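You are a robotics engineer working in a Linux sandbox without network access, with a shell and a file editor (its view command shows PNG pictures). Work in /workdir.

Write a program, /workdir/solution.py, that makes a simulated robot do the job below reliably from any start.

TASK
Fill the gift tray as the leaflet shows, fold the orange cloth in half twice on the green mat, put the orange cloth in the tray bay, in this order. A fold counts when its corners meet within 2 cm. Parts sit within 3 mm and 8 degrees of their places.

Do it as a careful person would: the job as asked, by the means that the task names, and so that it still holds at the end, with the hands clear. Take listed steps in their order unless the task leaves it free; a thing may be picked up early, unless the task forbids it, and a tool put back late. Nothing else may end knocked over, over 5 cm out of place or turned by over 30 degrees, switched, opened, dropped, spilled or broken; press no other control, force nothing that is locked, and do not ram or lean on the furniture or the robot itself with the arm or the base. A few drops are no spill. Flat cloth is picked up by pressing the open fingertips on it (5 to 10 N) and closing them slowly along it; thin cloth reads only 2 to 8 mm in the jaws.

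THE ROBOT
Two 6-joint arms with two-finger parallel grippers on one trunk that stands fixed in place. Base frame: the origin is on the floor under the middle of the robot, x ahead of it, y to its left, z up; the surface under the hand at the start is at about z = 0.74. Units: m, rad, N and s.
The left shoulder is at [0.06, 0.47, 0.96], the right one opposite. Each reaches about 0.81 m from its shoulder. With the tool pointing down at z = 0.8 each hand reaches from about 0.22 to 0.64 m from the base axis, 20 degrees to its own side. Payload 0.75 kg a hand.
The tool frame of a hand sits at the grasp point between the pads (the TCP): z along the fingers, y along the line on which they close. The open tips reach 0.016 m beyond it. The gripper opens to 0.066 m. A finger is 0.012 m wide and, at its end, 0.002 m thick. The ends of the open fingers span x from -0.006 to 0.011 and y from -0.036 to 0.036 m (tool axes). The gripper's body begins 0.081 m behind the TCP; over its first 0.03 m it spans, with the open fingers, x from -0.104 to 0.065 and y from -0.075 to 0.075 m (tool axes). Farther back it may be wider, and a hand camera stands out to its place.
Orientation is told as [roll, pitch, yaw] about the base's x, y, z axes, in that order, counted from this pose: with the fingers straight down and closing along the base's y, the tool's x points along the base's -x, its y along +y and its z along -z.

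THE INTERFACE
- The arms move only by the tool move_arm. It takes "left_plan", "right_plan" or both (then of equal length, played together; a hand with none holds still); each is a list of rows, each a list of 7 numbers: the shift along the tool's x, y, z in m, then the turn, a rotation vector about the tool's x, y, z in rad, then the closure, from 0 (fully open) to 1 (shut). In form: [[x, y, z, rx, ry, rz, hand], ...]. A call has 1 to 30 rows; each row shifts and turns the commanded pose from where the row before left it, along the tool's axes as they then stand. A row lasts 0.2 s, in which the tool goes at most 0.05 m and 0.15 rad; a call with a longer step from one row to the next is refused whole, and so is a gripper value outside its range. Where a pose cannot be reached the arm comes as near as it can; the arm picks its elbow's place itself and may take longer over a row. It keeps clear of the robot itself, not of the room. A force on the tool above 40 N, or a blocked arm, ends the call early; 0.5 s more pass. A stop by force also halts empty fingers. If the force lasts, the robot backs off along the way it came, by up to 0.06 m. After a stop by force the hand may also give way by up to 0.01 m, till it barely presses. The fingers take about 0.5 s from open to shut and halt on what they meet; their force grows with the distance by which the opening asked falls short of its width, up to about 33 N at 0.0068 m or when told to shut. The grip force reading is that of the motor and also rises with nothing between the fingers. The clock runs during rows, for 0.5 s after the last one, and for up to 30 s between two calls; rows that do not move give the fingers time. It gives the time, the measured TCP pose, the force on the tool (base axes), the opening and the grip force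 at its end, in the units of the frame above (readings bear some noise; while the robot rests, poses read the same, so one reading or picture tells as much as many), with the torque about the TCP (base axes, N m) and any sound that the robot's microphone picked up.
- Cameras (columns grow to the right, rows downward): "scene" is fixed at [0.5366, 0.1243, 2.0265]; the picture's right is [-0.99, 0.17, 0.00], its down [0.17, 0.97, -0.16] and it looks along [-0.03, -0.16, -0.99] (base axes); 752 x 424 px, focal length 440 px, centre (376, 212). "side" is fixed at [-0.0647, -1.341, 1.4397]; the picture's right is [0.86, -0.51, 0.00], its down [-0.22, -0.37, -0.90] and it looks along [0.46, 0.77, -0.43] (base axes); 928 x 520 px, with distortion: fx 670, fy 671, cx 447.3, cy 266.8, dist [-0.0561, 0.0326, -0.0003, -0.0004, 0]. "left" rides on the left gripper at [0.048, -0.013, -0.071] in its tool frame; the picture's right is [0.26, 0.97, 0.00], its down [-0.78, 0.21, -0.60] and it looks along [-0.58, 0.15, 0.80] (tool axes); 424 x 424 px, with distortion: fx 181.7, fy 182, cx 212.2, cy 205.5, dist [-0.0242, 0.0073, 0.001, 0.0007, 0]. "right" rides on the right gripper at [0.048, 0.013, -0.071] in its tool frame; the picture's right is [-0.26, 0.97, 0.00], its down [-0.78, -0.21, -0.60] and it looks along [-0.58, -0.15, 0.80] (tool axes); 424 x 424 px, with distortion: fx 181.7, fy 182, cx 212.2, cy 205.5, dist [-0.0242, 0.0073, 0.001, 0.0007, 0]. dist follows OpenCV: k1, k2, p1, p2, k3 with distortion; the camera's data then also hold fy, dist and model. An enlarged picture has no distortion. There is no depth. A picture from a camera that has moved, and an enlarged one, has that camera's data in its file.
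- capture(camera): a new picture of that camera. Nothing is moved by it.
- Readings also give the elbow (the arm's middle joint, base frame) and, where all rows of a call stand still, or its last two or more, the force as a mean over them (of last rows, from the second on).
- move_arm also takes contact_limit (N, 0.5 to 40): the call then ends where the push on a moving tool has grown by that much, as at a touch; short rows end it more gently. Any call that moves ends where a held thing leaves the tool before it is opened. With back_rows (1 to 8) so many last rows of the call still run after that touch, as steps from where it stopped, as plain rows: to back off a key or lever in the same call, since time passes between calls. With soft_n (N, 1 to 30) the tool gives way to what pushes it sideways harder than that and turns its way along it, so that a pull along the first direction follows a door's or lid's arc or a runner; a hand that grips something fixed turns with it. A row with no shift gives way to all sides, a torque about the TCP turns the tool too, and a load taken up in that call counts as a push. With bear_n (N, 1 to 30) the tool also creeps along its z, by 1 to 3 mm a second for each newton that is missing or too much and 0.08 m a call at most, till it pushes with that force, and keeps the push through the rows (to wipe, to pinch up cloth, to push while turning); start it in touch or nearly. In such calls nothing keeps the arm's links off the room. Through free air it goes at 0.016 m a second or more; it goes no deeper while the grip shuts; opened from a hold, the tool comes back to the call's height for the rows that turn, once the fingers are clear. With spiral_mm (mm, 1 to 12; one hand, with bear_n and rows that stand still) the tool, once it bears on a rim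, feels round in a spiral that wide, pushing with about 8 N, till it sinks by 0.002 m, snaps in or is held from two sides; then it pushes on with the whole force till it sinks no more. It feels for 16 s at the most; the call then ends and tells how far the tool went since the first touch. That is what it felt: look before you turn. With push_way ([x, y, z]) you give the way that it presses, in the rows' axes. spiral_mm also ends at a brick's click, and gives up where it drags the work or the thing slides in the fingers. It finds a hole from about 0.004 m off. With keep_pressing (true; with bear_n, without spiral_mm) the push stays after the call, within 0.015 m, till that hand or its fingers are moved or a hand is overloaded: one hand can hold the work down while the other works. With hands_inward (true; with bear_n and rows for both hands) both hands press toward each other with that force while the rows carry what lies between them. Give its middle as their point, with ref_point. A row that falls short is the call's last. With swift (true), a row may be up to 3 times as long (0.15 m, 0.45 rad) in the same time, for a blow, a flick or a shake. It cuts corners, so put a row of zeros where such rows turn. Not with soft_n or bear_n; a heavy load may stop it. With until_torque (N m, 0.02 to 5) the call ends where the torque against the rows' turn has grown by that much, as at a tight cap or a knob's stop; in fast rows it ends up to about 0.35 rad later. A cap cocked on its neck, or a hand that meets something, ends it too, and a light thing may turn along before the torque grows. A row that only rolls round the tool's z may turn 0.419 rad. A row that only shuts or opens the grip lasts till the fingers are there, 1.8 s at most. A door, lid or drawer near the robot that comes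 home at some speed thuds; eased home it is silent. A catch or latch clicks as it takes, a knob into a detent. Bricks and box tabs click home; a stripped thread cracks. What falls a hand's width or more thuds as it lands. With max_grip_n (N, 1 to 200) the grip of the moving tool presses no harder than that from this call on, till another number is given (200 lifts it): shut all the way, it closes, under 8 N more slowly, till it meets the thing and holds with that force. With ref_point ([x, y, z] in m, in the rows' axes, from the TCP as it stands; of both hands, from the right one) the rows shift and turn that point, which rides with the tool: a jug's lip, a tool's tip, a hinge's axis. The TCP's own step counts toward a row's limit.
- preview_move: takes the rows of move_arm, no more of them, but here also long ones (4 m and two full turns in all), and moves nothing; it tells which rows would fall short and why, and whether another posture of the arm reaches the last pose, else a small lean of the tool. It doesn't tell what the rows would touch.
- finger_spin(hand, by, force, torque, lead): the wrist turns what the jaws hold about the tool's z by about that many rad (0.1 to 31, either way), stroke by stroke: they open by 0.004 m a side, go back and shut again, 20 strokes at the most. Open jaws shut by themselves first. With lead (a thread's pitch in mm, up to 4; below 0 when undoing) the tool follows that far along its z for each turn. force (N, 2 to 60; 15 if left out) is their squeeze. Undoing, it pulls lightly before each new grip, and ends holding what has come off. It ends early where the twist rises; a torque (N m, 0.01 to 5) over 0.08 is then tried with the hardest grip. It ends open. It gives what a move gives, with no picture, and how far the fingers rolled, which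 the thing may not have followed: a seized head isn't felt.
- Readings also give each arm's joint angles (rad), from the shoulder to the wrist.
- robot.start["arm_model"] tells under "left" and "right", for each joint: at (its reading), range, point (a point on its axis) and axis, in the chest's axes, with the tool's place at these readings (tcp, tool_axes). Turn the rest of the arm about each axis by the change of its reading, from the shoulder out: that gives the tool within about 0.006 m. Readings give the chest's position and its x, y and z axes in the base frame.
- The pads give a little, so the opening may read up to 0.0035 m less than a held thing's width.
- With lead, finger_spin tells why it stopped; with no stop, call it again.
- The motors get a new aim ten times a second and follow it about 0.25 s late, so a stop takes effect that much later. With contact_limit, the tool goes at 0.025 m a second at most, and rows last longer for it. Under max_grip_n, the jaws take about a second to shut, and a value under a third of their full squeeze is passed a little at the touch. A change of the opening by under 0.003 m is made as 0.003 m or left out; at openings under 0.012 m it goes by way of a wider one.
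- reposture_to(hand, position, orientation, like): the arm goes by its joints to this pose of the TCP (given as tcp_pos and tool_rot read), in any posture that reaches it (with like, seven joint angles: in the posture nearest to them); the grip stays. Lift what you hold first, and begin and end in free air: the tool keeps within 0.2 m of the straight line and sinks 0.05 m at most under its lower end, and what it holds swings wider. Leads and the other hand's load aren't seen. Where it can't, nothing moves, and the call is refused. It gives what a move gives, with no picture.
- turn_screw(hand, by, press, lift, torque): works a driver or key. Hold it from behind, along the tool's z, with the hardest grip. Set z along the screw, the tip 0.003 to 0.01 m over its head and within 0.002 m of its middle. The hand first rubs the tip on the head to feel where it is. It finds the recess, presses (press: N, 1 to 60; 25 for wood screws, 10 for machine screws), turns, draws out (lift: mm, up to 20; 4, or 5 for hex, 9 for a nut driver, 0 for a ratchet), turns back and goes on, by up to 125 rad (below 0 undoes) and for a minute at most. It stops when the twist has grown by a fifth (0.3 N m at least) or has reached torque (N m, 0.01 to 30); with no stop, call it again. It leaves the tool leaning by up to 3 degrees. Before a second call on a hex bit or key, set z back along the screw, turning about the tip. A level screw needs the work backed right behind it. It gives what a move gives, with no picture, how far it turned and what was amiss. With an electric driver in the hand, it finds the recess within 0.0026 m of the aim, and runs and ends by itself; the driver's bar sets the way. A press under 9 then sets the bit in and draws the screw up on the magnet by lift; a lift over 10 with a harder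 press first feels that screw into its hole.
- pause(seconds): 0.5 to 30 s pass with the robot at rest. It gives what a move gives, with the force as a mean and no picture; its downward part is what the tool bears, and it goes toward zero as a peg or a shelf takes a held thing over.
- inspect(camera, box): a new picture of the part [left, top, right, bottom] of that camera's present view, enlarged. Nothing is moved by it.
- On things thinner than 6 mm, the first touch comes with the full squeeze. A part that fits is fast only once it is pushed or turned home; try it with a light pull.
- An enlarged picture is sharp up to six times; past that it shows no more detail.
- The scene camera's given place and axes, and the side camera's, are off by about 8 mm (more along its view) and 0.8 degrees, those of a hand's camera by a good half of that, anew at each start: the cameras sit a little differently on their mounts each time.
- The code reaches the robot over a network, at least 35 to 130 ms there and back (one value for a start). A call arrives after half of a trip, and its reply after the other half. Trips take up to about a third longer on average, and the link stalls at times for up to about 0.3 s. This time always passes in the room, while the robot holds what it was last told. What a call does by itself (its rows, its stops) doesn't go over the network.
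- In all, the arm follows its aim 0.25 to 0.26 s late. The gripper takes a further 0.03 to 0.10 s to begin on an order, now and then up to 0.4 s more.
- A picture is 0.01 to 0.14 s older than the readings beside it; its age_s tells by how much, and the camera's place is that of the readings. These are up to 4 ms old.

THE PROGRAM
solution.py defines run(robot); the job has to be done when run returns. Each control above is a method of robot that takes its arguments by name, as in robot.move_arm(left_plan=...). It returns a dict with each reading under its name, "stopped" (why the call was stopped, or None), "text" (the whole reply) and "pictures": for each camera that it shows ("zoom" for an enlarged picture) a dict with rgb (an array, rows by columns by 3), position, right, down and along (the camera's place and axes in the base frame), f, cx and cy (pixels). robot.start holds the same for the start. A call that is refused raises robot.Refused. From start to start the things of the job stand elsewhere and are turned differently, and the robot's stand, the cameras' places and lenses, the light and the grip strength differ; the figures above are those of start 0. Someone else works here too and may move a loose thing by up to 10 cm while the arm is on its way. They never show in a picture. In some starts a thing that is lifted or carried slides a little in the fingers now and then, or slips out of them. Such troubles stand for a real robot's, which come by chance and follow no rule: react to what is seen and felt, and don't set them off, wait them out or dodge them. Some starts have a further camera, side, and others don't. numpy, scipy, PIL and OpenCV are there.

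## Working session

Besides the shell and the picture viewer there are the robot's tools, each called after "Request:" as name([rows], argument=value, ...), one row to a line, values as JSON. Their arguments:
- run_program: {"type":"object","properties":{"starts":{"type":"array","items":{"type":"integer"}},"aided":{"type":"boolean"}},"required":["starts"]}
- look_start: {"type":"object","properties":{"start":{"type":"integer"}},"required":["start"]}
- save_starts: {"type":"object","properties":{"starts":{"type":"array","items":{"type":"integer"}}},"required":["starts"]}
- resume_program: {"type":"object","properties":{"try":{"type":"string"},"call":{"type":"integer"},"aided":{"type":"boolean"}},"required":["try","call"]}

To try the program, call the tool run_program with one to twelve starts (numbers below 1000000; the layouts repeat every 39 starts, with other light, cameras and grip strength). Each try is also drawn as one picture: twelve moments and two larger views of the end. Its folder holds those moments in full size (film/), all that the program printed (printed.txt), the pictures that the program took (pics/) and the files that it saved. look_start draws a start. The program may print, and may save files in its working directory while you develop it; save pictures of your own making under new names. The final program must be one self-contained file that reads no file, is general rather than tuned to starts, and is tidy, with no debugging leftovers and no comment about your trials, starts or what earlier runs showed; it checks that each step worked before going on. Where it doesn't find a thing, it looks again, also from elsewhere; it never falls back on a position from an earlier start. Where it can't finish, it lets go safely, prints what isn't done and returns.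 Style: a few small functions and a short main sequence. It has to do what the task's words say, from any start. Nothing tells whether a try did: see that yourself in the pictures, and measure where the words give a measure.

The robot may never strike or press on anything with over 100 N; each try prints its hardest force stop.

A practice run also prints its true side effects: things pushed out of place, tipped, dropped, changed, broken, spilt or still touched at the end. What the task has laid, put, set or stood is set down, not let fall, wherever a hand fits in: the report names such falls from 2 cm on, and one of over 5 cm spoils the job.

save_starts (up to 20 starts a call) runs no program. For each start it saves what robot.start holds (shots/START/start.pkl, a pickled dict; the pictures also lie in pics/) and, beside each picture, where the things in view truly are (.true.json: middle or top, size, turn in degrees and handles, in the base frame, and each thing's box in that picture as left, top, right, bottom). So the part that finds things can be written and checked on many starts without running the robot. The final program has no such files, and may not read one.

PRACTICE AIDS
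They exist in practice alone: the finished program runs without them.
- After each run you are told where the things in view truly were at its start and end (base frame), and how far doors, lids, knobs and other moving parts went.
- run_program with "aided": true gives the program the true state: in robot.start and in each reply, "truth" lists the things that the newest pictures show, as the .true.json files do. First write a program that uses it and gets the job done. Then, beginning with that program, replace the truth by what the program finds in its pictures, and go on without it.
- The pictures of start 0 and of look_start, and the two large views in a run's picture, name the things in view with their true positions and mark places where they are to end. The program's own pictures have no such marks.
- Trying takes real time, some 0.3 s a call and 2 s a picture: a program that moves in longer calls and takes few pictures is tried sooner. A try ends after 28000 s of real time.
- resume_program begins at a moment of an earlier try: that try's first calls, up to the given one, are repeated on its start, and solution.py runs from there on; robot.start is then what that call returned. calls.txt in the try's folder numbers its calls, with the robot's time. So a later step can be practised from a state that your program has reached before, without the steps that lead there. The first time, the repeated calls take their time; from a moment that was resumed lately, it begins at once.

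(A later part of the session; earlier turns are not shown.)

```bash
cd /workdir && cat src/f_cloth.py; cat y5.py y8.py v1.py
```

```text
# ---------------------------------------------------------------- seeing the cloth

# Corners and edge middles, from the near left corner round by the right: the edge middles are odd.
RING = np.array([(-1, 1), (-1, 0), (-1, -1), (0, -1), (1, -1), (1, 0), (1, 1), (0, 1)])


def cloth_from_above(bench, low=(0.15, -0.25), high=(0.8, 0.55), step=0.002):
    """An overhead view, and the points where it shows the cloth on the mat."""
    view, chart = bench.from_above(low, high, step)
    free = bench.on_mat(chart.points, 0.005) & (bench.beyond_tray(chart.points) > 0.015)
    points = chart.largest(is_warm(chart.rgb) & free, 0.03 if step > 0.001 else 0.004, 0.01)
    if len(points) < 2000:
        raise Trouble("the cloth was not found on the mat")
    return view, points


def trace(bench, view, sheet, search=1.0):
    fit = Fit(bench.belief, view, bench.overhead, [*sheet.hems, bench.tray, bench.mat], [bench.tray], search)
    fit.keep()
    bench.last = view, fit


def find_cloth(bench):
    view, points = cloth_from_above(bench)
    x, y, yaw, *half = rectangle_round(points)
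    sheet = Sheet(bench.belief, (x, y, yaw), RING * half, [0.004, 0.004, 0.02], 0.006)
    trace(bench, view, sheet)
    return sheet


def frame(sheet, belief):
    """The middle of the sheet's corners, its yaw, and its axes ahead and to the left."""
    corners = sheet.points(belief)[::len(sheet.hems) // 4]
    ahead = unit(corners[2:].sum(0) - corners[:2].sum(0))
    return corners.mean(0), np.arctan2(ahead[1], ahead[0]), ahead, np.cross(UP, ahead)


# ---------------------------------------------------------------- handling the cloth

def leaning(point, yaw=0.0, ahead=0.0, left=0.0):
    """The tool's pose with the fingertips at point, turned by yaw, then pointing ahead and to the left by degrees."""
    lean = pose(point, (left * DEG, 0, 0)) @ pose(rotvec=(0, -ahead * DEG, 0))
    return lean @ tool_pose((0, 0, 0), yaw * DEG) @ inv(TIP)


def reaching(arm, point, yaw, heading=None, ahead=0.0):
    """The pose nearest to this one in which the arm reaches point, by leaning along heading or from the shoulder."""
    heading = np.arctan2(*(point - arm.shoulder)[1::-1]) if heading is None else heading
    for tilt in np.arange(50) * DEG:
        T = pose(point, tilt * np.array([np.sin(heading), -np.cos(heading), 0])) @ leaning((0, 0, 0), yaw / DEG, ahead)
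        if arm.stretch(T) < 0.58:
            break
    return T


def raised(goals, height):
    return {arm: shifted(goal, UP * height) for arm, goal in goals.items()}


def has_cloth(*arms):
    return all(0.0007 < arm.opening < 0.009 for arm in arms)


def hover(bench, goals, sheet, opening):
    """Brings the hands over the poses that goals() gives and looks at the sheet from there."""
    together(raised(goals(), 0.09), closure=1 - opening / JAWS, step=0.04)
    for arm in goals():
        bench.sight(arm, sheet.hems)


def press_and_close(goals, opening, force, rows):
    together(raised(goals, 0.012), step=0.015)
    together(raised(goals, 0.002), step=0.004)
    play({arm: arm.still([arm.closure] * 3) for arm in goals}, bear_n=force)
    work_jaws(goals, opening, rows, bear_n=force)


def crease(bench):
    """Gathers a crease across the middle of the cloth, so that both hands can take it by its ends."""
    arm, sheet = bench.left, find_cloth(bench)

    def middle():
        centre, yaw, _, left = frame(sheet, bench.belief)
        return {arm: reaching(arm, centre + 0.02 * left, yaw - 90 * DEG, yaw - 90 * DEG)}

    arm.go(tool_pose(frame(sheet, bench.belief)[0] + (-0.1, 0.17, 0.2), -30 * DEG), step=0.045)
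    bench.sight(arm, sheet.hems)
    hover(bench, middle, sheet, 0.05)
    log('flat', *[mm(d[:2]) for d in sheet.points(bench.belief)[::2] - corners()])
    press_and_close(middle(), 0.008, 4, 6)
    together(raised(middle(), 0.012), step=0.005)
    work_jaws([arm], 0.03, 2)
    bench.park(arm)


def take_by_crease(bench):
    """Pinches the middles of the left and right edges. Gives how much cloth lies between the hands."""
    sheet = find_cloth(bench)
    cv2.imwrite('fit%03d.jpg' % ROBOT.n, draw(*bench.last))

    def ends():
        points, (_, yaw, ahead, left) = sheet.points(bench.belief), frame(sheet, bench.belief)
        goals = {}
        for arm, sign, i in ((bench.left, 1, 7), (bench.right, -1, 3)):
            between_corners = (points[i - 1] + points[(i + 1) % 8]) / 2
            point = points[i] + ahead * (ahead @ (between_corners - points[i])) - sign * 0.022 * left
            goals[arm] = reaching(arm, point, yaw - sign * 90 * DEG, yaw - sign * 90 * DEG)
        return goals

    hover(bench, ends, sheet, 0.042)
    log('creased', *[mm(d[:2]) for d in sheet.points(bench.belief)[::2] - corners()])
    press_and_close(ends(), 0, 2, 8)
    if max(arm.opening for arm in bench.arms) > 0.006:
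        work_jaws(bench.arms, 0, 4, bear_n=2)
    points, left = sheet.points(bench.belief), frame(sheet, bench.belief)[3]
    return CLOTH - (points[7] - bench.left.tip()) @ left - (bench.right.tip() - points[3]) @ left


def lay_down(bench, span, x, y):
    """Lifts the cloth by its crease and lays it down doubled, with the crease at x on its far side."""
    way = bench.left.tip() - bench.right.tip()
    start, yaw = (bench.left.tip() + bench.right.tip()) / 2, np.arctan2(-way[0], way[1])

    def hands(centre, height, ahead=0.0, yaw=0.0):
        half = (span / 2 - 0.002) * np.array([-np.sin(yaw), np.cos(yaw), 0])
        return {arm: reaching(arm, np.r_[centre[:2], TABLE + height] + sign * half, yaw - sign * 90 * DEG, None, ahead)
                for arm, sign in zip(bench.arms, (1, -1))}

    back = np.array([x - LAYING[-1][0], y, 0])
    together(hands(start, 0.06, 0, yaw), hands((start + back) / 2, 0.19, 0, yaw), hands(back, 0.19, -20), step=0.02)
    together(*[hands(back + (s, 0, 0), height, ahead) for s, height, ahead in LAYING], step=0.012)
    work_jaws([bench.left], 0.02, 1)
    bench.park(bench.left)


LAYING = [(0, 0.146, -20), (0.03, 0.13, -20), (0.075, 0.113, -20), (0.125, 0.085, -15), (0.175, 0.035, -10),
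          (0.205, 0.006, 0)]


def gather(arm, jaws, opening, height):
    """Comes down open and shuts while the hand moves so that one finger stays put. jaws gives the hand's poses."""
    above = jaws(opening, 0.02)
    arm.follow(between(arm.true(), above, 0.015) + between(above, jaws(opening, height), 0.004))
    openings = np.r_[np.linspace(opening, 0, 12)[1:], 0, 0]
    arm.follow([jaws(width, height) for width in openings], 1 - openings / JAWS)
    return has_cloth(arm)


def outmost(bench, arm, guess, way):
    """The cloth's corner that points this way, as the hand's camera shows it on the level of guess, or None."""
    chart = Chart(arm.look(), arm.pose(bench.belief), guess - 0.07, guess + 0.07, 0.001, guess[2])
    points = chart.largest(is_warm(chart.rgb) & (bench.beyond_tray(chart.points) > 0.002), 0.003)
    if len(points) > 150:
        corner = points[np.argmax(points @ way)]
        if chart.seen[np.linalg.norm(chart.points - corner, axis=-1) < 0.005].all() and abs(corner - guess).max() < 0.06:
            return corner


def meeting(rays, guess):
    """The point nearest to the rays, each an eye and a point that it sees."""
    across = [np.eye(3) - np.outer(unit(point - eye), unit(point - eye)) for eye, point in rays]
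    return np.linalg.solve(sum(across) + 0.01 * np.eye(3), sum(A @ p for A, (_, p) in zip(across, rays)) + 0.01 * guess)


def headed(point, heading, roll, pitch):
    return pose(point, UP * heading * DEG) @ leaning((0, 0, 0), roll, pitch)


def scoop(bench, opening=0.046, heading=-10, sail=(0.455, -0.06, 0.09, 100, 7, -10), inside=(0.017, 0.008, 0)):
    """The right hand tips its end of the cloth up; the left one slides a finger under the corner and takes it."""
    left, right = bench.arms
    right.go(leaning(np.array(sail[:3]) + UP * TABLE, *sail[3:]), step=0.012)
    corner, rays = right.tip() + (-0.1, -0.065, -0.068), []

    def low_finger(*shift, opening=opening):
        return headed(corner + shift, heading, 102, 46) @ pose((0, -opening / 2, 0))

    together(*[{left: headed((0.3, y, 0.96), heading, yaw, ahead)} for y, yaw, ahead in
               ((0.35, -80, 0), (0.25, -145, 0), (0.12, -205, 15), (0.02, -235, 30))],
             closure=1 - opening / JAWS, step=0.045)
    for arm, place in ((right, None), (left, (-0.03, 0.05, 0.06)), (left, (-0.03, 0.01, 0.02))):
        if place:
            arm.go(low_finger(*place), step=0.025)
        bench.sight(arm)
        point = outmost(bench, arm, corner, (-1, -1, 0))
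        if point is not None:
            rays.append((arm.pose(bench.belief)[:3, 3], point))
            corner = meeting(rays, corner)
    C = corners() + UP * TABLE
    log('* tri', len(rays), mm(corner - C[2]), mm(meeting(rays[-2:], corner) - C[2]), 'C2', mm(C[2] - UP * TABLE), 'C1', mm(C[1] - C[2]))
    inside = np.array(inside)
    low = UP * max(-0.016, TABLE + 0.003 - corner[2])
    together(*[{left: low_finger(*inside + low + (x, 0, 0))} for x in (-0.035, 0)], step=0.008)
    side([corner + (.02, 0, 0)], .05)
    shares = np.r_[np.linspace(0.1, 1, 10), 1, 1]
    left.follow([low_finger(*inside + low * (1 - t) + UP * 0.008 * t, opening=opening * (1 - t)) for t in shares],
                1 - opening * (1 - shares) / JAWS)
    ear(bench, 'shut'); side([corner + (.02, 0, 0)], .05)


def lower_corners(bench):
    """The near and the far corner of the cloth's left end."""
    _, points = cloth_from_above(bench, (0.24, -0.02), (0.58, 0.26), 0.001)
    near, far = (points[np.argmax(points @ way)] for way in ((-1, 1, 0), (1, 1.5, 0)))
    C = corners(); log('* C3', mm(C[3][:2]), mm(C[0] - C[3]), 'seen', mm((near - C[3])[:2]), 'far', mm((far - near)[:2]))
    return near, far


# Steps of the turn: how far short of the lower corner and how high the hands are, the left hand's roll and lean
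# ahead, and the right hand's yaw.
TURNING = [(0.16, 0.14, 205, 46, -25), (0.11, 0.115, 222, 45, -50), (0.05, 0.07, 240, 44, -75),
           (0.02, 0.035, 255, 45, -88)]


def turn_over(bench, dx=0.018, span=0.135, twist=12):
    """Both hands draw the right end up and back, then pull it low over the rest till the corners meet."""
    left, right = bench.arms
    log('* span %.3f' % np.linalg.norm(left.tip() - right.tip()))

    def hands(point, heading, height, roll, ahead, far_yaw, rise=0.0, more=0.0, twist=0):
        point = np.r_[point[:2], TABLE + height]
        far = carry(pose(point, UP * heading * DEG), (np.sqrt((span + more) ** 2 - rise ** 2), 0, rise))
        return {left: headed(point, heading + twist, roll, ahead), right: reaching(right, far, (far_yaw + heading) * DEG)}

    together(hands((0.355, -0.095), 0, 0.085, 112, 46, 70, rise=0.035, more=-0.01),
             hands((0.335, -0.11), -8, 0.14, 150, 48, 40, rise=0.02, more=-0.004),
             hands((0.325, -0.12), -12, 0.16, 185, 48, 5), step=0.012)
    ear(bench, 'hung'); side([left.tip() + (.06, 0.05, -.07)], .13)
    near, ahead, heading = np.array([0.35, 0.085, 0]), unit(np.array([1, -0.2, 0])), -12
    for i, (back, *rest) in enumerate(TURNING):
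        if i == 2:
            near, far = lower_corners(bench)
            ahead = unit(far - near)
            heading = np.arctan2(ahead[1], ahead[0]) / DEG
        if i == 3:
            seen = outmost(bench, left, near, (-1, 1, 0))
            C = corners(); log('* C3', mm(C[3][:2]), mm(C[0] - C[3]), 'seen', seen is not None and mm((seen - C[3])[:2]))
            near = near if seen is None or np.linalg.norm(seen - near) > 0.015 else seen
        together(hands(near + dx * ahead - back * np.cross(UP, ahead), heading, *rest, twist=twist * min(i, 2) / 2), step=0.012)
        side([left.tip() * (1, 1, 0) + (.06, 0, .77)], .11)
    ear(bench, 'turned')
    bench.corner = near, ahead, heading + twist
    cp(bench, 'turned')


def let_fall(bench, dx=0.014, short=0.007):
    """The right hand lets go; the left one lays its corner on the lower one and draws back."""
    left, right = bench.arms
    near, ahead, heading = bench.corner
    across = np.cross(UP, ahead)
    point = near + dx * ahead - short * across
    far = point + 0.137 * ahead - 0.012 * across
    together({left: headed(point + UP * 0.016, heading, 264, 45),
              right: reaching(right, far + UP * 0.012, np.arctan2(ahead[1], ahead[0]) - 90 * DEG)}, step=0.006)
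    ear(bench, 'laid'); t = left.tip(); side([t + (.06, -.03, -.01)], .11)
    work_jaws(bench.arms, 0.016, 1)
    T, F = left.true(), right.true()
    together({left: shifted(T, -0.028 * ahead + UP * 0.004), right: shifted(F, UP * 0.02)},
             {left: shifted(T, -0.028 * ahead + UP * 0.04), right: shifted(F, UP * 0.05)}, step=0.01)
    four(bench, 'free'); side([t + (.06, -.03, -.01)], .11)
    together({left: shifted(T, UP * 0.04 - 0.008 * ahead), right: shifted(F, UP * 0.05 + 0.005 * across)}, closure=1)
    together({left: shifted(T, -UP * 0.014 - 0.008 * ahead), right: shifted(F, -UP * 0.01 + 0.01 * across + 0.005 * ahead)}, step=0.006)
    four(bench, 'pressed'); log('*', left.force, right.force)
    together({left: shifted(T, UP * 0.03), right: shifted(F, UP * 0.03)}, {left: shifted(T, UP * 0.15), right: shifted(F, UP * 0.15)},
             {left: headed((0.3, 0.25, 0.96), 0, -90, 0), right: tool_pose((0.45, -0.4, 1.0))}, step=0.04)
    side([t + (.06, -.03, -.01)], .11); bench.park(left, right)
    C = four(bench, 'FOLD2'); log('* fell', mm((C[1] - t)[:2]), mm((C[2] - t)[:2]))


def take_by_fold(bench, along=0.85, inside=0.035, opening=0.05, height=-0.002):
    """The right hand pins the cloth behind its last fold and gathers the fold against that finger."""
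    arm, sheet = bench.right, find_cloth(bench)
    cv2.imwrite('fit%03d.jpg' % ROBOT.n, draw(*bench.last)); bench.last = None
    points = sheet.points(bench.belief)
    fold = np.r_[points[2, 0] + along * (points[4, 0] - points[2, 0]), points[3, 1:]]

    def jaws(opening, height):
        return leaning(fold + (0, inside - opening / 2, height), 0, 10)

    arm.go(jaws(opening, 0.1), 1 - opening / JAWS, step=0.04)
    bench.sight(arm)
    gather(arm, jaws, opening, height)
    four(bench, 'shut')


def draw_into_bay(bench, height=0.038):
    """Draws the folded cloth over the tray's rim and lets go of it in the bay."""
    arm, start = bench.right, bench.right.tip()
    x, y, _ = carry(bench.where(bench.tray), (BAY_X + 0.045, TRAY_Y, 0))
    way = [(start[0], start[1] - 0.01, height), (x, y + 0.01, height), (x, y - 0.09, height), (x, y - 0.15, 0.02),
           (x, y - 0.185, 0.011)]
    together(*[{arm: leaning(UP * TABLE + point, 0, 10)} for point in way], step=0.012)
    four(bench, 'drag')
    work_jaws([arm], 0.024, 1)
    arm.go(shifted(arm.true(), UP * 0.05), step=0.01)
    bench.park(arm)
def fold1(b):
    crease(b);s=take_by_crease(b);cp(b,"pinched %.3f"%s);lay_down(b,s,.445,.145);pairs(b,"laid");cp(b,"fold1")
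def fold2(b):
    scoop(b);cp(b,'scooped');flip(b)
def flip(b):
    turn_over(b);let_fall(b);b.from_above((.24,-.17),(.56,.16),.01);cp(b,'fold2')
def bay(b,**k):
    take_by_fold(b,**k);cp(b,'loop');draw_into_bay(b);four(b,'BAY');x,y=b.belief['tray'][:2];b.from_above((x-.16,y-.13),(x+.1,y+.13),.01)
def run(robot):
    b=begin(robot);b.park(*b.arms);b.survey()
    x,y=b.belief['tray'][:2]
    for p,yaw,tilt in(((.32,y,.93),0,10),((.38,y+.17,.9),60,0)):
        b.right.go(tool_pose(p,yaw*DEG,tilt*DEG),step=.045);b.sight(b.right)
    try:
        for name in ORDER: cp(b,name);set_part(b,b.parts[name])
        b.park(b.right);cp(b,'filled');fold1(b);fold2(b);bay(b)
    except Trouble as e: print(e)
    stars()
def d12(b,tag):
    C=corners();log('*',tag,'tip',mm(b.right.tip()-UP*TABLE),'C2',mm(C[2]),'C1-C2',mm(C[1]-C[2]),'C3',mm(C[3][:2]),'C0-C3',mm(C[0]-C[3]))
def sailtest(b,ways):
    r=b.right;e=r.tip()*(1,1,0)+UP*TABLE;log('*',np.round(stance(r.true())[3:]/DEG))
    for x,y,z,ahead in ways:
        T=reaching(r,e+(x,y,z),90*DEG,90*DEG,ahead);r.go(T,step=.012);d12(b,str(np.round(stance(T)[3:]/DEG)));side([e+(-.09,0,.03)],.09)
def hang(b,ways,r0=.13):
    r=b.right
    for x,y,z,yaw,ahead,left in ways:
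        T=leaning((x,y,TABLE+z),yaw,ahead,left);r.go(T,step=.012);d12(b,'%d %.2f'%(yaw,r.stretch(T)));side([(.39,y+.06,TABLE+.04)],r0)
def headed(p,heading,roll,pitch): return pose(p,UP*heading*DEG)@leaning((0,0,0),roll,pitch)
def swing(b,ways):
    r=b.right
    together(*[{r:leaning((x,y,TABLE+z),yaw,ahead,left)} for x,y,z,yaw,ahead,left in ways],step=.015)
    d12(b,'%d %.2f'%(ways[-1][3],r.stretch(r.true())));side([(.39,ways[-1][1]+.04,TABLE+.05)],.12)
def peekl(b,heading):
    l=b.left;K=corners()[2]+UP*TABLE;u=np.array([np.cos(heading*DEG),np.sin(heading*DEG),0])
    for back,up in((.08,.05),(.03,.02)):
        l.go(headed(K-back*u+UP*up,heading,195,45),0,step=.04);l.look()
    l.go(headed(K-.1*u+UP*.08,heading,195,45),step=.04)
def t2(b):
    l=b.left
    together(*[{l:headed((.33,y,.96),h,r,p)} for y,h,r,p in((.35,-30,-65,0),(.28,-55,-110,20),(.2,-55,-165,35))],closure=0,step=.045)
    swing(b,[(.44,-.06,.06,90,0,-5),(.435,-.11,.11,85,0,-12),(.42,-.14,.16,55,0,0),(.41,-.14,.18,15,0,0)])
    swing(b,[(.41,-.125,.18,-20,0,0)])
    swing(b,[(.41,-.11,.175,-45,0,0)]);peekl(b,-50)
    swing(b,[(.42,-.10,.17,-70,0,0)]);peekl(b,-65)
    swing(b,[(.43,-.09,.16,-90,0,0)])
def sw(b,ways,pics=True):
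    r=b.right
    together(*[{r:leaning((x,y,TABLE+z),yaw,ahead,left)} for x,y,z,yaw,ahead,left in ways],step=.015)
    C=corners();log('*',ways[-1][3],'R',mm(r.tip()-UP*TABLE),'C2',mm(C[2]),'12',mm(C[1]-C[2]),'C3',mm(C[3][:2]),'03',mm(C[0]-C[3]),'%.2f q5 %d'%(r.stretch(r.true()),r.q[4]/DEG))
    if pics: side([(.36,ways[-1][1]/2+.01,TABLE+.04)],.12)
def t3(b):
    r=b.right;log('*',np.round(stance(r.true())[3:]/DEG),mm(r.tip()))
    sw(b,[(.41,-.06,.06,90,0,-5),(.39,-.11,.11,85,0,-12),(.37,-.14,.16,55,0,0),(.36,-.14,.18,15,0,0)])
    sw(b,[(.36,-.125,.18,-20,0,0),(.36,-.11,.175,-45,0,0),(.37,-.10,.17,-70,0,0)])
    sw(b,[(.385,-.08,.155,-90,0,5)])
    sw(b,[(.40,-.05,.13,-90,0,15)])
    sw(b,[(.42,-.02,.10,-90,0,20)])
    sw(b,[(.435,.005,.06,-90,5,22)])
    sw(b,[(.44,.02,.02,-90,10,24)])
    work_jaws([r],.016,1);b.park(r);four(b,'F2');b.from_above((.22,-.17),(.52,.14),.01)
def t4(b):
    sw(b,[(.455,-.02,.045,90,0,0),(.465,-.055,.075,90,5,-5)])
    sw(b,[(.47,-.08,.095,90,7,-10)])
    sw(b,[(.47,-.09,.12,90,7,-10)])
    sw(b,[(.47,-.10,.14,90,7,-10)])
    sw(b,[(.47,-.10,.14,70,7,-10)])
    sw(b,[(.47,-.10,.14,50,7,-10)])
    sw(b,[(.47,-.10,.14,50,20,-10)])
    b.from_above((.22,-.2),(.52,.3),.01)
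def flap(J,heading,th,skew=35,apex=.03,kink=46,grip=(.012,.01),bulge=.025):
    """left tool pose: J near-left lower corner, flap turned by th degrees"""
    th=th*DEG;phi=-skew*DEG*np.sin(th)**.7 if 0<th<np.pi else 0
    u=np.array([np.cos(phi),np.sin(phi),0]);A=np.array([apex,-.167,0])
    hinge=pose(A,-u*th)@pose(-A)
    k=kink*np.cos(th)
    T=hinge@leaning((grip[0],-.334+grip[1],0),0,90-k)@pose((TIP[:3,3]),(0,0,-np.pi/2))@inv(TIP)
    T=shifted(T,bulge*np.sin(th)*np.cross(u,UP)+UP*.016*abs(np.cos(th)))
    return pose(np.r_[J[:2],TABLE],UP*heading*DEG)@T
```

```bash
cd /workdir && cat src/c_chart.py src/e_parts.py; cat dbg.py mk.sh rs.sh lg.sh sp.py; cat off.py /tmp/k4.py
```

```text
# ---------------------------------------------------------------- finding things by their colours

TINTS = {"stand": (0.68, 0.12), "blue jar": (0.0, 1.0), "bell": (0.63, -0.68), "green jar": (-0.4, -0.3),
         "candlestick": (0.72, -0.68), "candle": (0.5, 0.27), "stick": (0.68, -0.1)}


class Chart:
    """A view laid out flat on a level: rows run along x, columns along y."""

    def __init__(self, view, camera, low, high, step, level=TABLE):
        x, y = np.meshgrid(np.arange(low[0], high[0], step), np.arange(low[1], high[1], step), indexing="ij")
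        self.step, self.eye, self.points = step, camera[:3, 3], np.dstack([x, y, np.full(x.shape, level)])
        pixels = view.project(carry(inv(camera), self.points))
        self.seen = view.shows(pixels)
        self.rgb = view.colours(pixels) * self.seen[..., None]

    def cleaned(self, mask, narrowest, gaps=0.0):
        """The mask with small gaps closed and narrow strips left out."""
        mask = mask.astype(np.uint8)
        for kind, width in ((cv2.MORPH_CLOSE, gaps), (cv2.MORPH_OPEN, narrowest)):
            mask = cv2.morphologyEx(mask, kind, np.ones((int(width / self.step) | 1,) * 2))
        return mask

    def largest(self, mask, narrowest, gaps=0.0):
        """The points of the cleaned mask's largest patch."""
        count, labels, stats, _ = cv2.connectedComponentsWithStats(self.cleaned(mask, narrowest, gaps))
        return self.points[labels == 1 + stats[1:, 4].argmax()] if count > 1 else np.zeros((0, 3))

    def tints(self):
        """The logs of red to green and of blue to green, counted from those of the mat."""
        logs = np.log(self.rgb + 8)
        tints = logs[..., ::2] - logs[..., 1:2]
        return (tints - np.median(tints[is_green(self.rgb)], 0)) * self.seen[..., None]

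    def likeness(self, part, tile=40):
        """For each point, how much the picture looks as if the part stood there (up to 1)."""
        tints, reach = self.tints(), int(0.07 / self.step)
        own = np.exp(-((tints - TINTS[part.name]) ** 2).sum(-1) / 0.25)
        own *= np.clip(np.linalg.norm(tints, axis=-1) / 0.15 - 0.7, 0, 1)
        out, own = np.zeros(own.shape), np.pad(own, reach).astype(np.float32)
        grid = np.moveaxis(np.mgrid[-reach:reach + 1, -reach:reach + 1], 0, -1) * self.step
        for i, j in np.ndindex(*np.ceil(np.array(out.shape) / tile).astype(int)):
            rows, columns = slice(i * tile, (i + 1) * tile), slice(j * tile, (j + 1) * tile)
            window = own[i * tile:(i + 1) * tile + 2 * reach, j * tile:(j + 1) * tile + 2 * reach]
            if window[reach // 2:-reach // 2, reach // 2:-reach // 2].max() > 0.5:
                away = self.points[rows, columns].mean((0, 1)) - self.eye
                gap = np.full(grid.shape[:2], 1.0)
                for z in part.levels[::2]:
                    grown = away[2] / (away[2] + z)
                    radius = np.interp(z, part.heights, part.radii) * grown
                    gap = np.minimum(gap, np.hypot(*np.moveaxis(grid - away[:2] * (grown - 1), -1, 0)) - radius)
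                inside, ring = gap < 0, (gap > MM) & (gap < 4.5 * MM)
                shape = (inside / inside.sum() - ring / ring.sum()).astype(np.float32)
                out[rows, columns] = cv2.matchTemplate(window, shape, cv2.TM_CCORR)
        return out


def is_green(rgb):
    return (rgb[..., 1] > 1.25 * rgb[..., 0] + 3) & (rgb[..., 1] > 1.05 * rgb[..., 2])


def is_crimson(rgb):
    return (rgb[..., 0] > 1.7 * rgb[..., 1] + 8) & (rgb[..., 2] > 0.75 * rgb[..., 1])


def is_vivid(rgb):
    return rgb[..., 0] > 2 * rgb[..., 1:].min(-1) + 8


def is_warm(rgb):
    return (rgb[..., 0] > 0.97 * rgb[..., 1]) & (rgb[..., 0] > 1.25 * rgb[..., 2] + 28)


def is_orange(rgb):
    return is_warm(rgb) & (rgb[..., 1] > 1.5 * rgb[..., 2] + 8)


def rectangle_round(points):
    """x, y, yaw and half sides of the smallest rectangle round the points, with the yaw nearest to 0."""
    centre, sides, degrees = cv2.minAreaRect((points[:, :2] / MM).astype(np.float32))
    quarters = round(degrees / 90)
    return np.r_[np.array(centre) * MM, (degrees - 90 * quarters) * DEG, np.roll(sides, quarters) * MM / 2]


def spot_parts(chart, parts, taken):
    """Where the parts stand in a chart: the clearest spots, shared out so that all fit best."""
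    points = chart.points.reshape(-1, 3)
    maps = np.array([chart.likeness(part).ravel() for part in parts])
    for point in taken:
        maps[:, np.linalg.norm((points - point)[:, :2], axis=1) < 0.024] = 0
    scores, places = [], []
    for _ in range(len(parts) + 3):
        away = np.linalg.norm(points - points[maps.max(0).argmax()], axis=1)
        scores.append(maps[:, away < 0.012].max(1))
        places.append(points[away < 0.012][maps[:, away < 0.012].argmax(1)])
        maps[:, away < 0.022] = 0
    spots, owners = linear_sum_assignment(np.square(scores), maximize=True)
    return {parts[j]: places[i][j] for i, j in zip(spots, owners) if scores[i][j] > 0.45}


# ---------------------------------------------------------------- picking and placing

# How far above each part's foot the fingertips take it, and its width there.
GRIPS = {"stand": (0.019, 0.026), "blue jar": (0.020, 0.036), "green jar": (0.020, 0.036), "bell": (0.056, 0.0134),
         "candlestick": (0.031, 0.026), "candle": (0.025, 0.020), "stick": (0.018, 0.012)}
PLATFORM_X = 0.176
IN_HAND = np.array([0.0015, 0.0007, 0.0015, 1 * DEG, 2 * DEG])
IN_PLACE = np.array([0.001, 0.001, 0.001, 1 * DEG, 1 * DEG])
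ORDER = ["stand", "blue jar", "candlestick", "green jar", "bell", "stick", "candle"]


def hand_points(opening):
    """Points on the fingers, the gripper's body and the camera, in the tool's frame."""
    levels = [-0.081, -0.045, -0.028, -0.015, 0.017]
    points = [(x, side * (opening / 2 + y), z) for z in np.linspace(-0.081, 0.017, 15) for side in (-1, 1)
              for x in np.linspace(np.interp(z, levels, [-0.026, -0.023, -0.017, -0.0125, -0.004]),
                                   np.interp(z, levels, [0.026, 0.025, 0.019, 0.015, 0.01]), 3)
              for y in np.linspace(0, np.interp(z, levels, [0.042, 0.042, 0.031, 0.015, 0.002]), 3)]
    points += [(x, y, -0.081) for x in np.linspace(-0.104, 0.065, 11) for y in np.linspace(-0.075, 0.075, 10)]
    points += [(-0.13, y, z) for y in (-0.04, 0, 0.04) for z in (-0.11, -0.16)]
    points += [(x, y, -0.06) for x in (0.035, 0.055, 0.07) for y in (-0.035, 0, 0.035)]
    return np.array(points)


def clearance(bench, points, spared=()):
    """How far the points are from the robot's platform, the leaflet, the tray and the parts."""
    x, y, height = (points - UP * TABLE).T
    gaps = [x - PLATFORM_X + 0.01, (np.interp(y, *bench.leaflet) + 0.5 * height - x) * 0.9 - 0.005]
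    if bench.tray not in spared:
        gaps.append(np.maximum(bench.beyond_tray(points), (height - RIM) * 2))
    for part in bench.known():
        if part not in spared:
            way = points - bench.where(part)[:3, 3]
            widest = np.maximum.accumulate(part.radii[::-1])[::-1]
            out = np.hypot(way[:, 0], way[:, 1]) - np.interp(way[:, 2], part.heights, widest)
            gaps.append(np.where(way[:, 2] > part.height, np.hypot(np.maximum(out, 0), way[:, 2] - part.height), out))
    return np.min(gaps)


def ease(bench, T, opening, spared):
    """How well the right hand can work at this pose: room round it, less what strains the arm. Under 0 is bad."""
    arm = bench.right
    q = arm.solve(T, arm.comfortable(T))
    strain = max(arm.stretch(shifted(T, UP * 0.04)) - 0.57, 0) + max(25 * DEG - q[4], 0) * 0.05
    strain += max(abs(q[5]) - 155 * DEG, 0) * 0.05 + np.linalg.norm((arm.forward(q)[0] - T)[:3, 3])
    return min(clearance(bench, carry(T, hand_points(opening)), spared), 0.014) - strain * 0.7


def home_of(bench, part):
    """What the part goes into, its seat there, and how deep the hole is."""
    if part.name in WELLS:
        return bench.tray, pose((WELL_X, WELLS[part.name][0], WELL_FLOOR)), RIM - WELL_FLOOR
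    name, height = SOCKETS[part.name]
    return bench.parts[name], pose(UP * height), bench.parts[name].height - height


def placing_yaw(bench, part, tilt):
    """The best way to face when setting the part in its place, and its merit."""
    holder, seat, _ = home_of(bench, part)
    (height, width), foot = GRIPS[part.name], (bench.where(holder) @ seat)[:3, 3]
    inward = -np.sign(foot[1] - bench.belief["tray"][1])
    merits = {yaw: ease(bench, tip_pose(foot + UP * height, yaw, tilt), width + 0.01, (part, holder))
              + 0.001 * inward * np.sin(yaw) for yaw in np.arange(-105, 106, 15) * DEG}
    return max(merits.items(), key=lambda item: item[1])


def plan_grasp(bench, part):
    """The yaw and tilt with the most room for the fingers, both at the part and at its place."""
    height, width = GRIPS[part.name]
    point, merits = bench.where(part)[:3, 3] + UP * height, {}
    for tilt in np.array([0, -10, 10, 18, 26, 34]) * DEG:
        later, there = placing_yaw(bench, part, tilt)
        for yaw in np.arange(-120, 151, 15) * DEG:
            here = ease(bench, tip_pose(point, yaw, tilt), width + 0.016, (part,))
            merits[yaw, tilt] = min(here, there) + 0.3 * (here + there) - 0.006 * abs(tilt) - 0.0004 * abs(yaw - later)
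    return max(merits, key=merits.get)


def travel(bench, goal, part=None, closure=None):
    """Takes the right hand up, across and down to goal. A held part goes no higher than it needs to."""
    arm, start = bench.right, bench.right.true()
    points = hand_points(JAWS if part is None else arm.opening)
    if part is not None:
        points = np.vstack([points, carry(inv(start) @ bench.where(part), circle(part.radius, 0, 12))])
    for level in TABLE + np.arange(0.11 if part is None else 0.04, 0.2, 0.01):
        a, b = (shifted(T, UP * max(level - (T @ TIP)[2, 3], 0)) for T in (start, goal))
        if min(clearance(bench, carry(T, points), (part,)) for T in between(a, b, 0.015)[1:] or [b]) > 0.014:
            break
    return arm.follow(between(start, a, 0.02) + between(a, b, 0.04) + between(b, goal, 0.02), closure)


def all_is_well(bench, part):
    """Looks through the right hand's camera. Tells whether the part, the tray and what is loose are as believed."""
    amiss = bench.sight(bench.right)
    if part in amiss and part.carrier is bench.right.fingers and holds(bench.right, part):
        bench.belief.loosen(part.name, IN_HAND * (2, 1, 4, 1, 5))
        amiss = bench.sight(bench.right)
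    neighbours = {body for body in amiss if body is not bench.tray and body.carrier is None} - bench.doubted
    bench.doubted |= neighbours
    return not (neighbours or part in amiss or bench.tray in amiss)


def holds(arm, part):
    return 0.008 < arm.opening < 2 * part.radius + 0.002


def home_in(bench, part, goal, within, tries=4):
    """Looks and corrects till the fingertips are over the pose that goal() gives."""
    for left in range(tries, -1, -1):
        if not all_is_well(bench, part):
            return False
        if not left or np.linalg.norm((bench.right.tip() - (goal() @ TIP)[:3, 3])[:2]) < within:
            return True
        bench.right.come_down(goal())


def pick(bench, part):
    """Takes the part from the table. Tells whether it is in the fingers."""
    arm, (height, width) = bench.right, GRIPS[part.name]
    yaw, tilt = plan_grasp(bench, part)

    def above(level):
        return tip_pose(bench.where(part)[:3, 3] + UP * level, yaw, tilt)

    travel(bench, above(part.height + 0.05), closure=1 - (width + 0.016) / JAWS)
    if not all_is_well(bench, part):
        return False
    arm.go(above(part.height + 0.005), step=0.015)
    if not home_in(bench, part, lambda: above(part.height + 0.005), 0.002):
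        return False
    arm.go(above(height), step=0.008)
    if not home_in(bench, part, lambda: above(height), 0.0016, 3):
        return False
    work_jaws([arm], width - 0.004, 5)
    work_jaws([arm], 0, 2)
    if abs(arm.opening - width) > 0.0045:
        work_jaws([arm], width + 0.016)
        return False
    seat = inv(arm.true()) @ pose(bench.where(part)[:3, 3], UP * yaw)
    seat[1, 3] = 0
    part.put(bench.belief, arm.fingers, seat, IN_HAND)
    return True


def misplacement(bench, part):
    """How far the part's foot is beside its place, how far above it, and by how much the part leans."""
    holder, seat, _ = home_of(bench, part)
    T = inv(bench.where(holder) @ seat) @ bench.where(part)
    return np.hypot(*T[:2, 3]), T[2, 3], np.hypot(*T[:2, 2])


def lower(bench, part, above):
    """Lowers the part in short steps for as long as it follows. Tells whether it stands on the bottom."""
    before = np.inf
    while True:
        bench.belief.loosen(part.name, IN_HAND / 2)
        seen = all_is_well(bench, part)
        beside, height, lean = misplacement(bench, part)
        log("down", part.name, np.round([beside / MM, height / MM, lean / DEG], 1), bench.right.force, true_off(bench, part))
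        if not seen or beside > 0.0028 or lean > 6 * DEG:
            return False
        if height < 0.002 or height > before - 0.001:
            return height < 0.004
        before = height
        bench.right.follow([above(max(height - step, -0.001)) for step in (0.003, 0.006, 0.006)])


def place(bench, part):
    """Sets the held part into its place. Tells whether it was let go there."""
    arm, (holder, seat, depth) = bench.right, home_of(bench, part)
    yaw, _ = placing_yaw(bench, part, stance(arm.true())[4])

    def above(level):
        foot = (bench.where(holder) @ seat)[:3, 3] + UP * level
        return pose(foot, UP * yaw) @ inv(bench.where(part)) @ arm.true()

    travel(bench, above(depth + 0.025), part)
    for _ in range(6):
        bench.belief.loosen(part.name, IN_HAND)
        if not (holds(arm, part) and all_is_well(bench, part)):
            return False
        arm.come_down(above(depth + 0.005))
        if not (home_in(bench, part, lambda: above(depth + 0.005), 0.0012) and holds(arm, part)):
            return False
        log("over", part.name, np.round(np.array(misplacement(bench, part)) / (MM, MM, DEG), 1), true_off(bench, part))
        arm.come_down(above(depth - 0.003))
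        if lower(bench, part, above):
            work_jaws([arm], GRIPS[part.name][1] + 0.011, 4)
            part.put(bench.belief, holder, seat, IN_PLACE)
            arm.go(shifted(arm.true(), UP * (part.height - GRIPS[part.name][0] + 0.02)), step=0.01)
            return True
        log("miss*", part.name)
        arm.go(shifted(arm.true(), UP * (depth + 0.02 - misplacement(bench, part)[1])), step=0.01)
    return False


def set_part(bench, part):
    """Gets one part into its place, looking afresh whenever something is not as believed."""
    arm = bench.right
    for _ in range(7):
        if part.seat is not None and (part.carrier is arm.fingers or pick(bench, part)) and place(bench, part):
            if part not in bench.sight(arm):
                return
        log("again", part.name, arm.opening)
        if part.carrier is not arm.fingers or not holds(arm, part):
            part.carrier = None
        bench.park(arm)
        bench.survey()
    raise Trouble(f"the {part.name} is not in its place")


def fill_tray(bench):
    for name in ORDER:
        set_part(bench, bench.parts[name])


import pickle,time
np.set_printoptions(suppress=True,linewidth=200)
NAMES={'incense stand':'stand','blue powder jar':'blue jar','brass bell':'bell','green powder jar':'green jar','brass candlestick':'candlestick','white candle':'candle','stubby incense stick':'stick'}
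def draw(view,fit,scale=1):
    im=cv2.resize(view.rgb[:,:,::-1],None,fx=scale,fy=scale,interpolation=cv2.INTER_CUBIC)
    ok=getattr(fit,'on_edge',np.zeros(len(fit.outline.pixels),bool))
    for u,o in zip(fit.outline.pixels,ok): cv2.circle(im,tuple(((u*scale-.5)*16).astype(int)),12,(255,255,0) if o else (255,0,255),-1,cv2.LINE_AA,4)
    return im
class Counted:
    def __init__(s,robot,start=None,n=0): s._r=robot;s.start=start or robot.start;s.n=n;s.Refused=robot.Refused;s.truth={t['name']:t for t in robot.start.get('truth',[])}
    def __getattr__(s,k):
        if k.startswith('__'): raise AttributeError(k)
        f=getattr(s._r,k)
        def g(**kw):
            s.n+=1;r=f(**kw);s.truth.update({t['name']:t for t in r.get('truth',[])})
            if r.get('stopped'): log('STOP',r['stopped'][:70],mm(r['left_tcp_pos']),mm(r['right_tcp_pos']))
            if k=='move_arm' and not r.get('stopped') and any(w in r['text'] for w in('short','could not','reach')): log('STOP? ',' | '.join(l for l in r['text'].split('\n') if any(w in l for w in('short','could not','reach')))[:330])
            return r
        return g
    def __getstate__(s): return dict(n=s.n)
    def __setstate__(s,d): s.__dict__.update(d)
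LOG=open('log.txt','w');ROBOT=None
def log(*a): print(ROBOT.n,*a,file=LOG,flush=True)
def nm(b): return 'h%d'%b.index if hasattr(b,'index') else getattr(b,'name',None) or (b.keys[0] if b.keys else 'fing')
_sight=Bench.sight
def sight(s,arm,*a,**k):
    before=arm.true();out=_sight(s,arm,*a,**k);v,F=s.last;d=six(inv(before)@arm.true());s.last=None
    cv2.imwrite('fit%03d.jpg'%ROBOT.n,draw(v,F,1.5))
    log('sight',arm.side[0],' '.join('%s%.1f(%d)'%(nm(b)[:7],F.support[b],F.counts[b]) for b in F.support if F.counts[b]),'d',(d[:3]*1e3).round(1),(d[3:]/DEG).round(1),'tip',(arm.tip()*1e3).round(1),'AMISS '+str([nm(b) for b in out]) if out else '')
    return out
Bench.sight=sight
def cp(bench,tag=''):
    """state for a resumed try"""
    import copy
    first=bench.overhead.first;slim=copy.copy(first);slim.rgb=slim.smooth=None;bench.overhead.first=slim
    reps=[a.__dict__.pop('reply',None) for a in bench.arms]
    import io
    class P(pickle.Pickler):
        def persistent_id(s,o): return o.__name__ if isinstance(o,type) and o.__name__ in globals() and globals()[o.__name__] is o and o.__module__==Bench.__module__ else None
        def reducer_override(s,o):
            if type(o).__module__==Bench.__module__ and not isinstance(o,type):
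                return (type(o).__new__ if False else __import__('copyreg')._reconstructor,(type(o),dict if isinstance(o,dict) else object,{} if isinstance(o,dict) else None),dict(n=o.n) if isinstance(o,Counted) else o.__dict__,None,iter(o.items()) if isinstance(o,dict) else None)
            return NotImplemented
    with open('cp_%d.pkl'%ROBOT.n,'wb') as f: P(f).dump(bench)
    bench.overhead.first=first;log('checkpoint',tag)
    for a,r in zip(bench.arms,reps): a.reply=r
def begin(robot):
    global ROBOT
    if 'CP' not in globals():
        ROBOT=Counted(robot);return Bench(ROBOT)
    import base64,zlib,io
    class U(pickle.Unpickler):
        def persistent_load(s,k): return globals()[k]
    bench=U(io.BytesIO(zlib.decompress(base64.b64decode(CP)))).load();ROBOT=bench.robot
    ROBOT.__init__(robot,n=ROBOT.n);return bench

def corners(tag='',fresh=True):
    if fresh: ROBOT.truth.update({t['name']:t for t in ROBOT._r.capture(camera='scene').get('truth',[])});ROBOT.n+=1
    return np.array(ROBOT.truth['orange cloth']['own_corners'])-UP*TABLE if 'orange cloth' in ROBOT.truth else np.zeros((4,3))
def mm(v): return '(%s)'%','.join('%d'%x for x in np.round(np.asarray(v)*1e3))
def pairs(b,tag):
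    C=corners();log('*',tag,'right',mm((C[1]+C[2])/2),mm(C[1]-C[2]),'left',mm((C[0]+C[3])/2),mm(C[0]-C[3]),'w',[a.opening for a in b.arms]);return C
def four(b,tag):
    C=corners();log('*',tag,'C3',mm(C[3]),*[mm(C[i]-C[3]) for i in(0,1,2)],'max %d'%(1e3*max(np.linalg.norm(p-q) for p in C for q in C)),'open',ROBOT.truth.get('orange cloth',{}).get('lies_open'),'w',[a.opening for a in b.arms]);return C
def side(P,r):
    global SIDE
    if 'SIDE' not in globals():
        try: SIDE=View(ROBOT.capture(camera='side')['pictures']['side'])
        except Exception: SIDE=None
    if SIDE: ROBOT.inspect(camera='side',box=[int(x) for x in box_round(SIDE,SIDE.stated,np.array(P)+r*np.array([(1,1,0),(1,-1,0),(-1,1,0),(-1,-1,0),(0,0,.7)]))])
def stars():
    LOG.flush();print(''.join(l[:(340 if 'STOP?' in l else 150)].rstrip()+'\n' for l in open('log.txt') if 'STOP' in l or 'again' in l or '*' in l or 'WRIST' in l),end='')
_rows=Arm.rows
def rows_checked(a,path,closures):
    q=a.q;low=9;far=0
    for T in path: q=a.solve(T,q);low=min(low,q[4]);far=max(far,a.stretch(T))
    if low<15*DEG or abs(q[[3,5]]).max()>165*DEG or far>REACH+.012: log('WRIST',a.side,round(low/DEG),round(far,3),np.round(q/DEG))
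    return _rows(a,path,closures)
Arm.rows=rows_checked

RN={v:k for k,v in NAMES.items()}
def true_off(b,part,base=None):
    T=ROBOT.truth
    if RN[part.name] not in T: return ''
    t=T[RN[part.name]];tr=T['red-lined gift tray'];w=part.name if part.name in WELLS else SOCKETS[part.name][0]
    home=carry(pose(tr['centre'],UP*(tr['yaw']+90)*DEG),(WELL_X,WELLS[w][0],0))
    z=t['foot_top_z'][0]-TABLE-WELL_FLOOR-(0 if part.name in WELLS else SOCKETS[part.name][1])
    return 'T%s%d'%(mm(np.r_[(np.array(t['centre'])-home)[:2],z]),t['tilt'])
def tray_state(b):
    corners();log('*','tray',*[n[:5]+true_off(b,p)[1:] for n,p in b.parts.items()])

def ear(b,tag):
    C=corners()+UP*TABLE;t=b.left.tip();log('*',tag,'tip',mm(t-UP*TABLE),'C1',mm(C[1]-t),'C2',mm(C[2]-t),'C3',mm(C[3][:2]),'C0',mm(C[0]-C[3]),[a.opening for a in b.arms])
#!/bin/bash
# usage: [CP=runs/NNN_startS/cp_N.pkl] ./mk.sh files...   (debug build)
cat src/[a-y]_*.py dbg.py "$@" > solution.py
[ -n "$CP" ] && python3 -c "import zlib,base64;print('CP=',repr(base64.b64encode(zlib.compress(open('$CP','rb').read()))))" >> solution.py
python3 -m py_compile solution.py
#!/bin/bash
# usage: ./rs.sh runs/NNN_startS/cp_N.pkl 'python statements' [extra files]
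printf 'def run(robot):\n    b=begin(robot);l,r=b.arms\n    %s\n' "$2" > xr.py
CP=$1 ./mk.sh "${@:3}" xr.py
#!/bin/bash
# lg.sh START|- FROM TO
d=$(ls -d runs/*_start${1/-/*} | tail -1); awk -v a=$2 -v b=$3 '$1>=a && $1<=b' $d/log.txt | cut -c1-${4:-220}
import sys
from tools_sheet import *
run=sys.argv[1];h=int(sys.argv[2]);cols=int(sys.argv[3]);pat=sys.argv[4];sel=sys.argv[5] if len(sys.argv)>5 else ':'
if run=='-': run=sorted(glob.glob('runs/*'))[-1][5:8]
fs=[]
for d in sorted(glob.glob(f'runs/{run}*')):
    z=sorted(f for p in pat.split('+') for f in glob.glob(d+f'/pics/*{p}.png')+glob.glob(d+f'/{p}*.png'))
    fs+=[z[i] for i in eval(sel) if -len(z)<=i<len(z)] if ',' in sel else eval('z[%s]'%sel)
ims=[]
for f in fs:
    i=cv2.imread(f);k=min(h/i.shape[0],1.45*h/i.shape[1]);ims.append(cv2.resize(i,None,fx=k,fy=k,interpolation=cv2.INTER_AREA))
sheet(ims,cols,'tmp/a.png',1,labels=[f[14:].replace('/pics','').replace('.png','') for f in fs]);print(len(fs))
import pickle,numpy as np
exec(open('src/a_geom.py').read());exec(open('src/b_arm.py').read());exec(open('src/c_chart.py').read());exec(open('src/d_bench.py').read());exec(open('src/e_parts.py').read());exec(open('src/f_cloth.py').read())
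np.set_printoptions(suppress=True,linewidth=200,precision=3)
class R: start=pickle.load(open('shots/1/start.pkl','rb'))
B=Belief();L,Rr=[Arm(R,B,s) for s in('left','right')]
def boxp(x,y,z): return np.array([(a,b,c) for a in np.linspace(*x,7) for b in np.linspace(*y,7) for c in np.linspace(*z,5)])
BODY=np.vstack([boxp((-.028,.028),(-.075,.075),(-.081,-.115)),boxp((-.104,.035),(-.04,.04),(-.081,-.111)),boxp((-.13,.035),(-.04,.04),(-.11,-.17)),boxp((.035,.07),(-.03,.03),(-.06,-.1)),boxp((-.025,.025),(-.042,.042),(-.04,-.081))])
def check(l,r):
    a,b=carry(l,BODY),carry(r,BODY);q=[arm.solve(T,arm.comfortable(T)) for arm,T in((L,l),(Rr,r))]
    print('gap %d low %d %d stretch %.3f %.3f'%(1e3*np.linalg.norm(a[:,None]-b[None],axis=-1).min(),1e3*(a[:,2].min()-TABLE),1e3*(b[:,2].min()-TABLE),L.stretch(l),Rr.stretch(r)),np.round(q[0]/DEG)[3:],np.round(q[1]/DEG)[3:])
def track(ways,ql,qr):
    """ways: list of (left pose,right pose)"""
    prev=None
    for l,r in ways:
        lo=[9,9];gap=9;st=[0,0]
        if prev:
            n=max(len(between(prev[0],l,.02)),len(between(prev[1],r,.02)));P=zip(between(prev[0],l,.02,n),between(prev[1],r,.02,n))
        else: P=[(l,r)]
        for a,b in P:
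            ql,qr=L.solve(a,ql),Rr.solve(b,qr);lo=np.minimum(lo,[ql[4],qr[4]]);st=np.maximum(st,[L.stretch(a),Rr.stretch(b)])
            A,Bb=carry(a,BODY),carry(b,BODY);gap=min(gap,np.linalg.norm(A[:,None]-Bb[None],axis=-1).min())
        print('gap %d low %d %d stretch %.3f %.3f q5 %d %d'%(1e3*gap,1e3*(A[:,2].min()-TABLE),1e3*(Bb[:,2].min()-TABLE),*st,*(lo/DEG)),np.round(ql/DEG)[3:],np.round(qr/DEG)[3:]);prev=l,r
exec(open('off.py').read());exec(open('v1.py').read())
def P(x,y,z): return np.array([x,y,TABLE+z])
def plat(T):
    a=carry(T,BODY);return 1e3*np.maximum(a[:,0]-.17,a[:,2]-.84).min()
print(np.round(flap((.31,.2),0,0)-headed(P(.322,-.124,.016),0,90,44),3))
for sk,J,hd in((35,(.312,.2),0),(25,(.32,.2),0),(45,(.312,.2),0)):
  q=np.array([72,68,41,-50,56,-173])*DEG;print(sk)
  for th in range(15,181,15):
    T=flap(J,hd,th,sk);q=L.solve(T,q);z=T[:3,2]
    print(th,np.round(stance(T)[:3]-UP*TABLE,3),'pitch %d head %d'%(np.arccos(-z[2])/DEG,np.arctan2(z[1],z[0])/DEG),np.round(q/DEG)[3:],'plat %d low %d st %.3f'%(plat(T),1e3*(carry(T,BODY)[:,2].min()-TABLE),L.stretch(T)),np.round(L.wrist(T),2))
```

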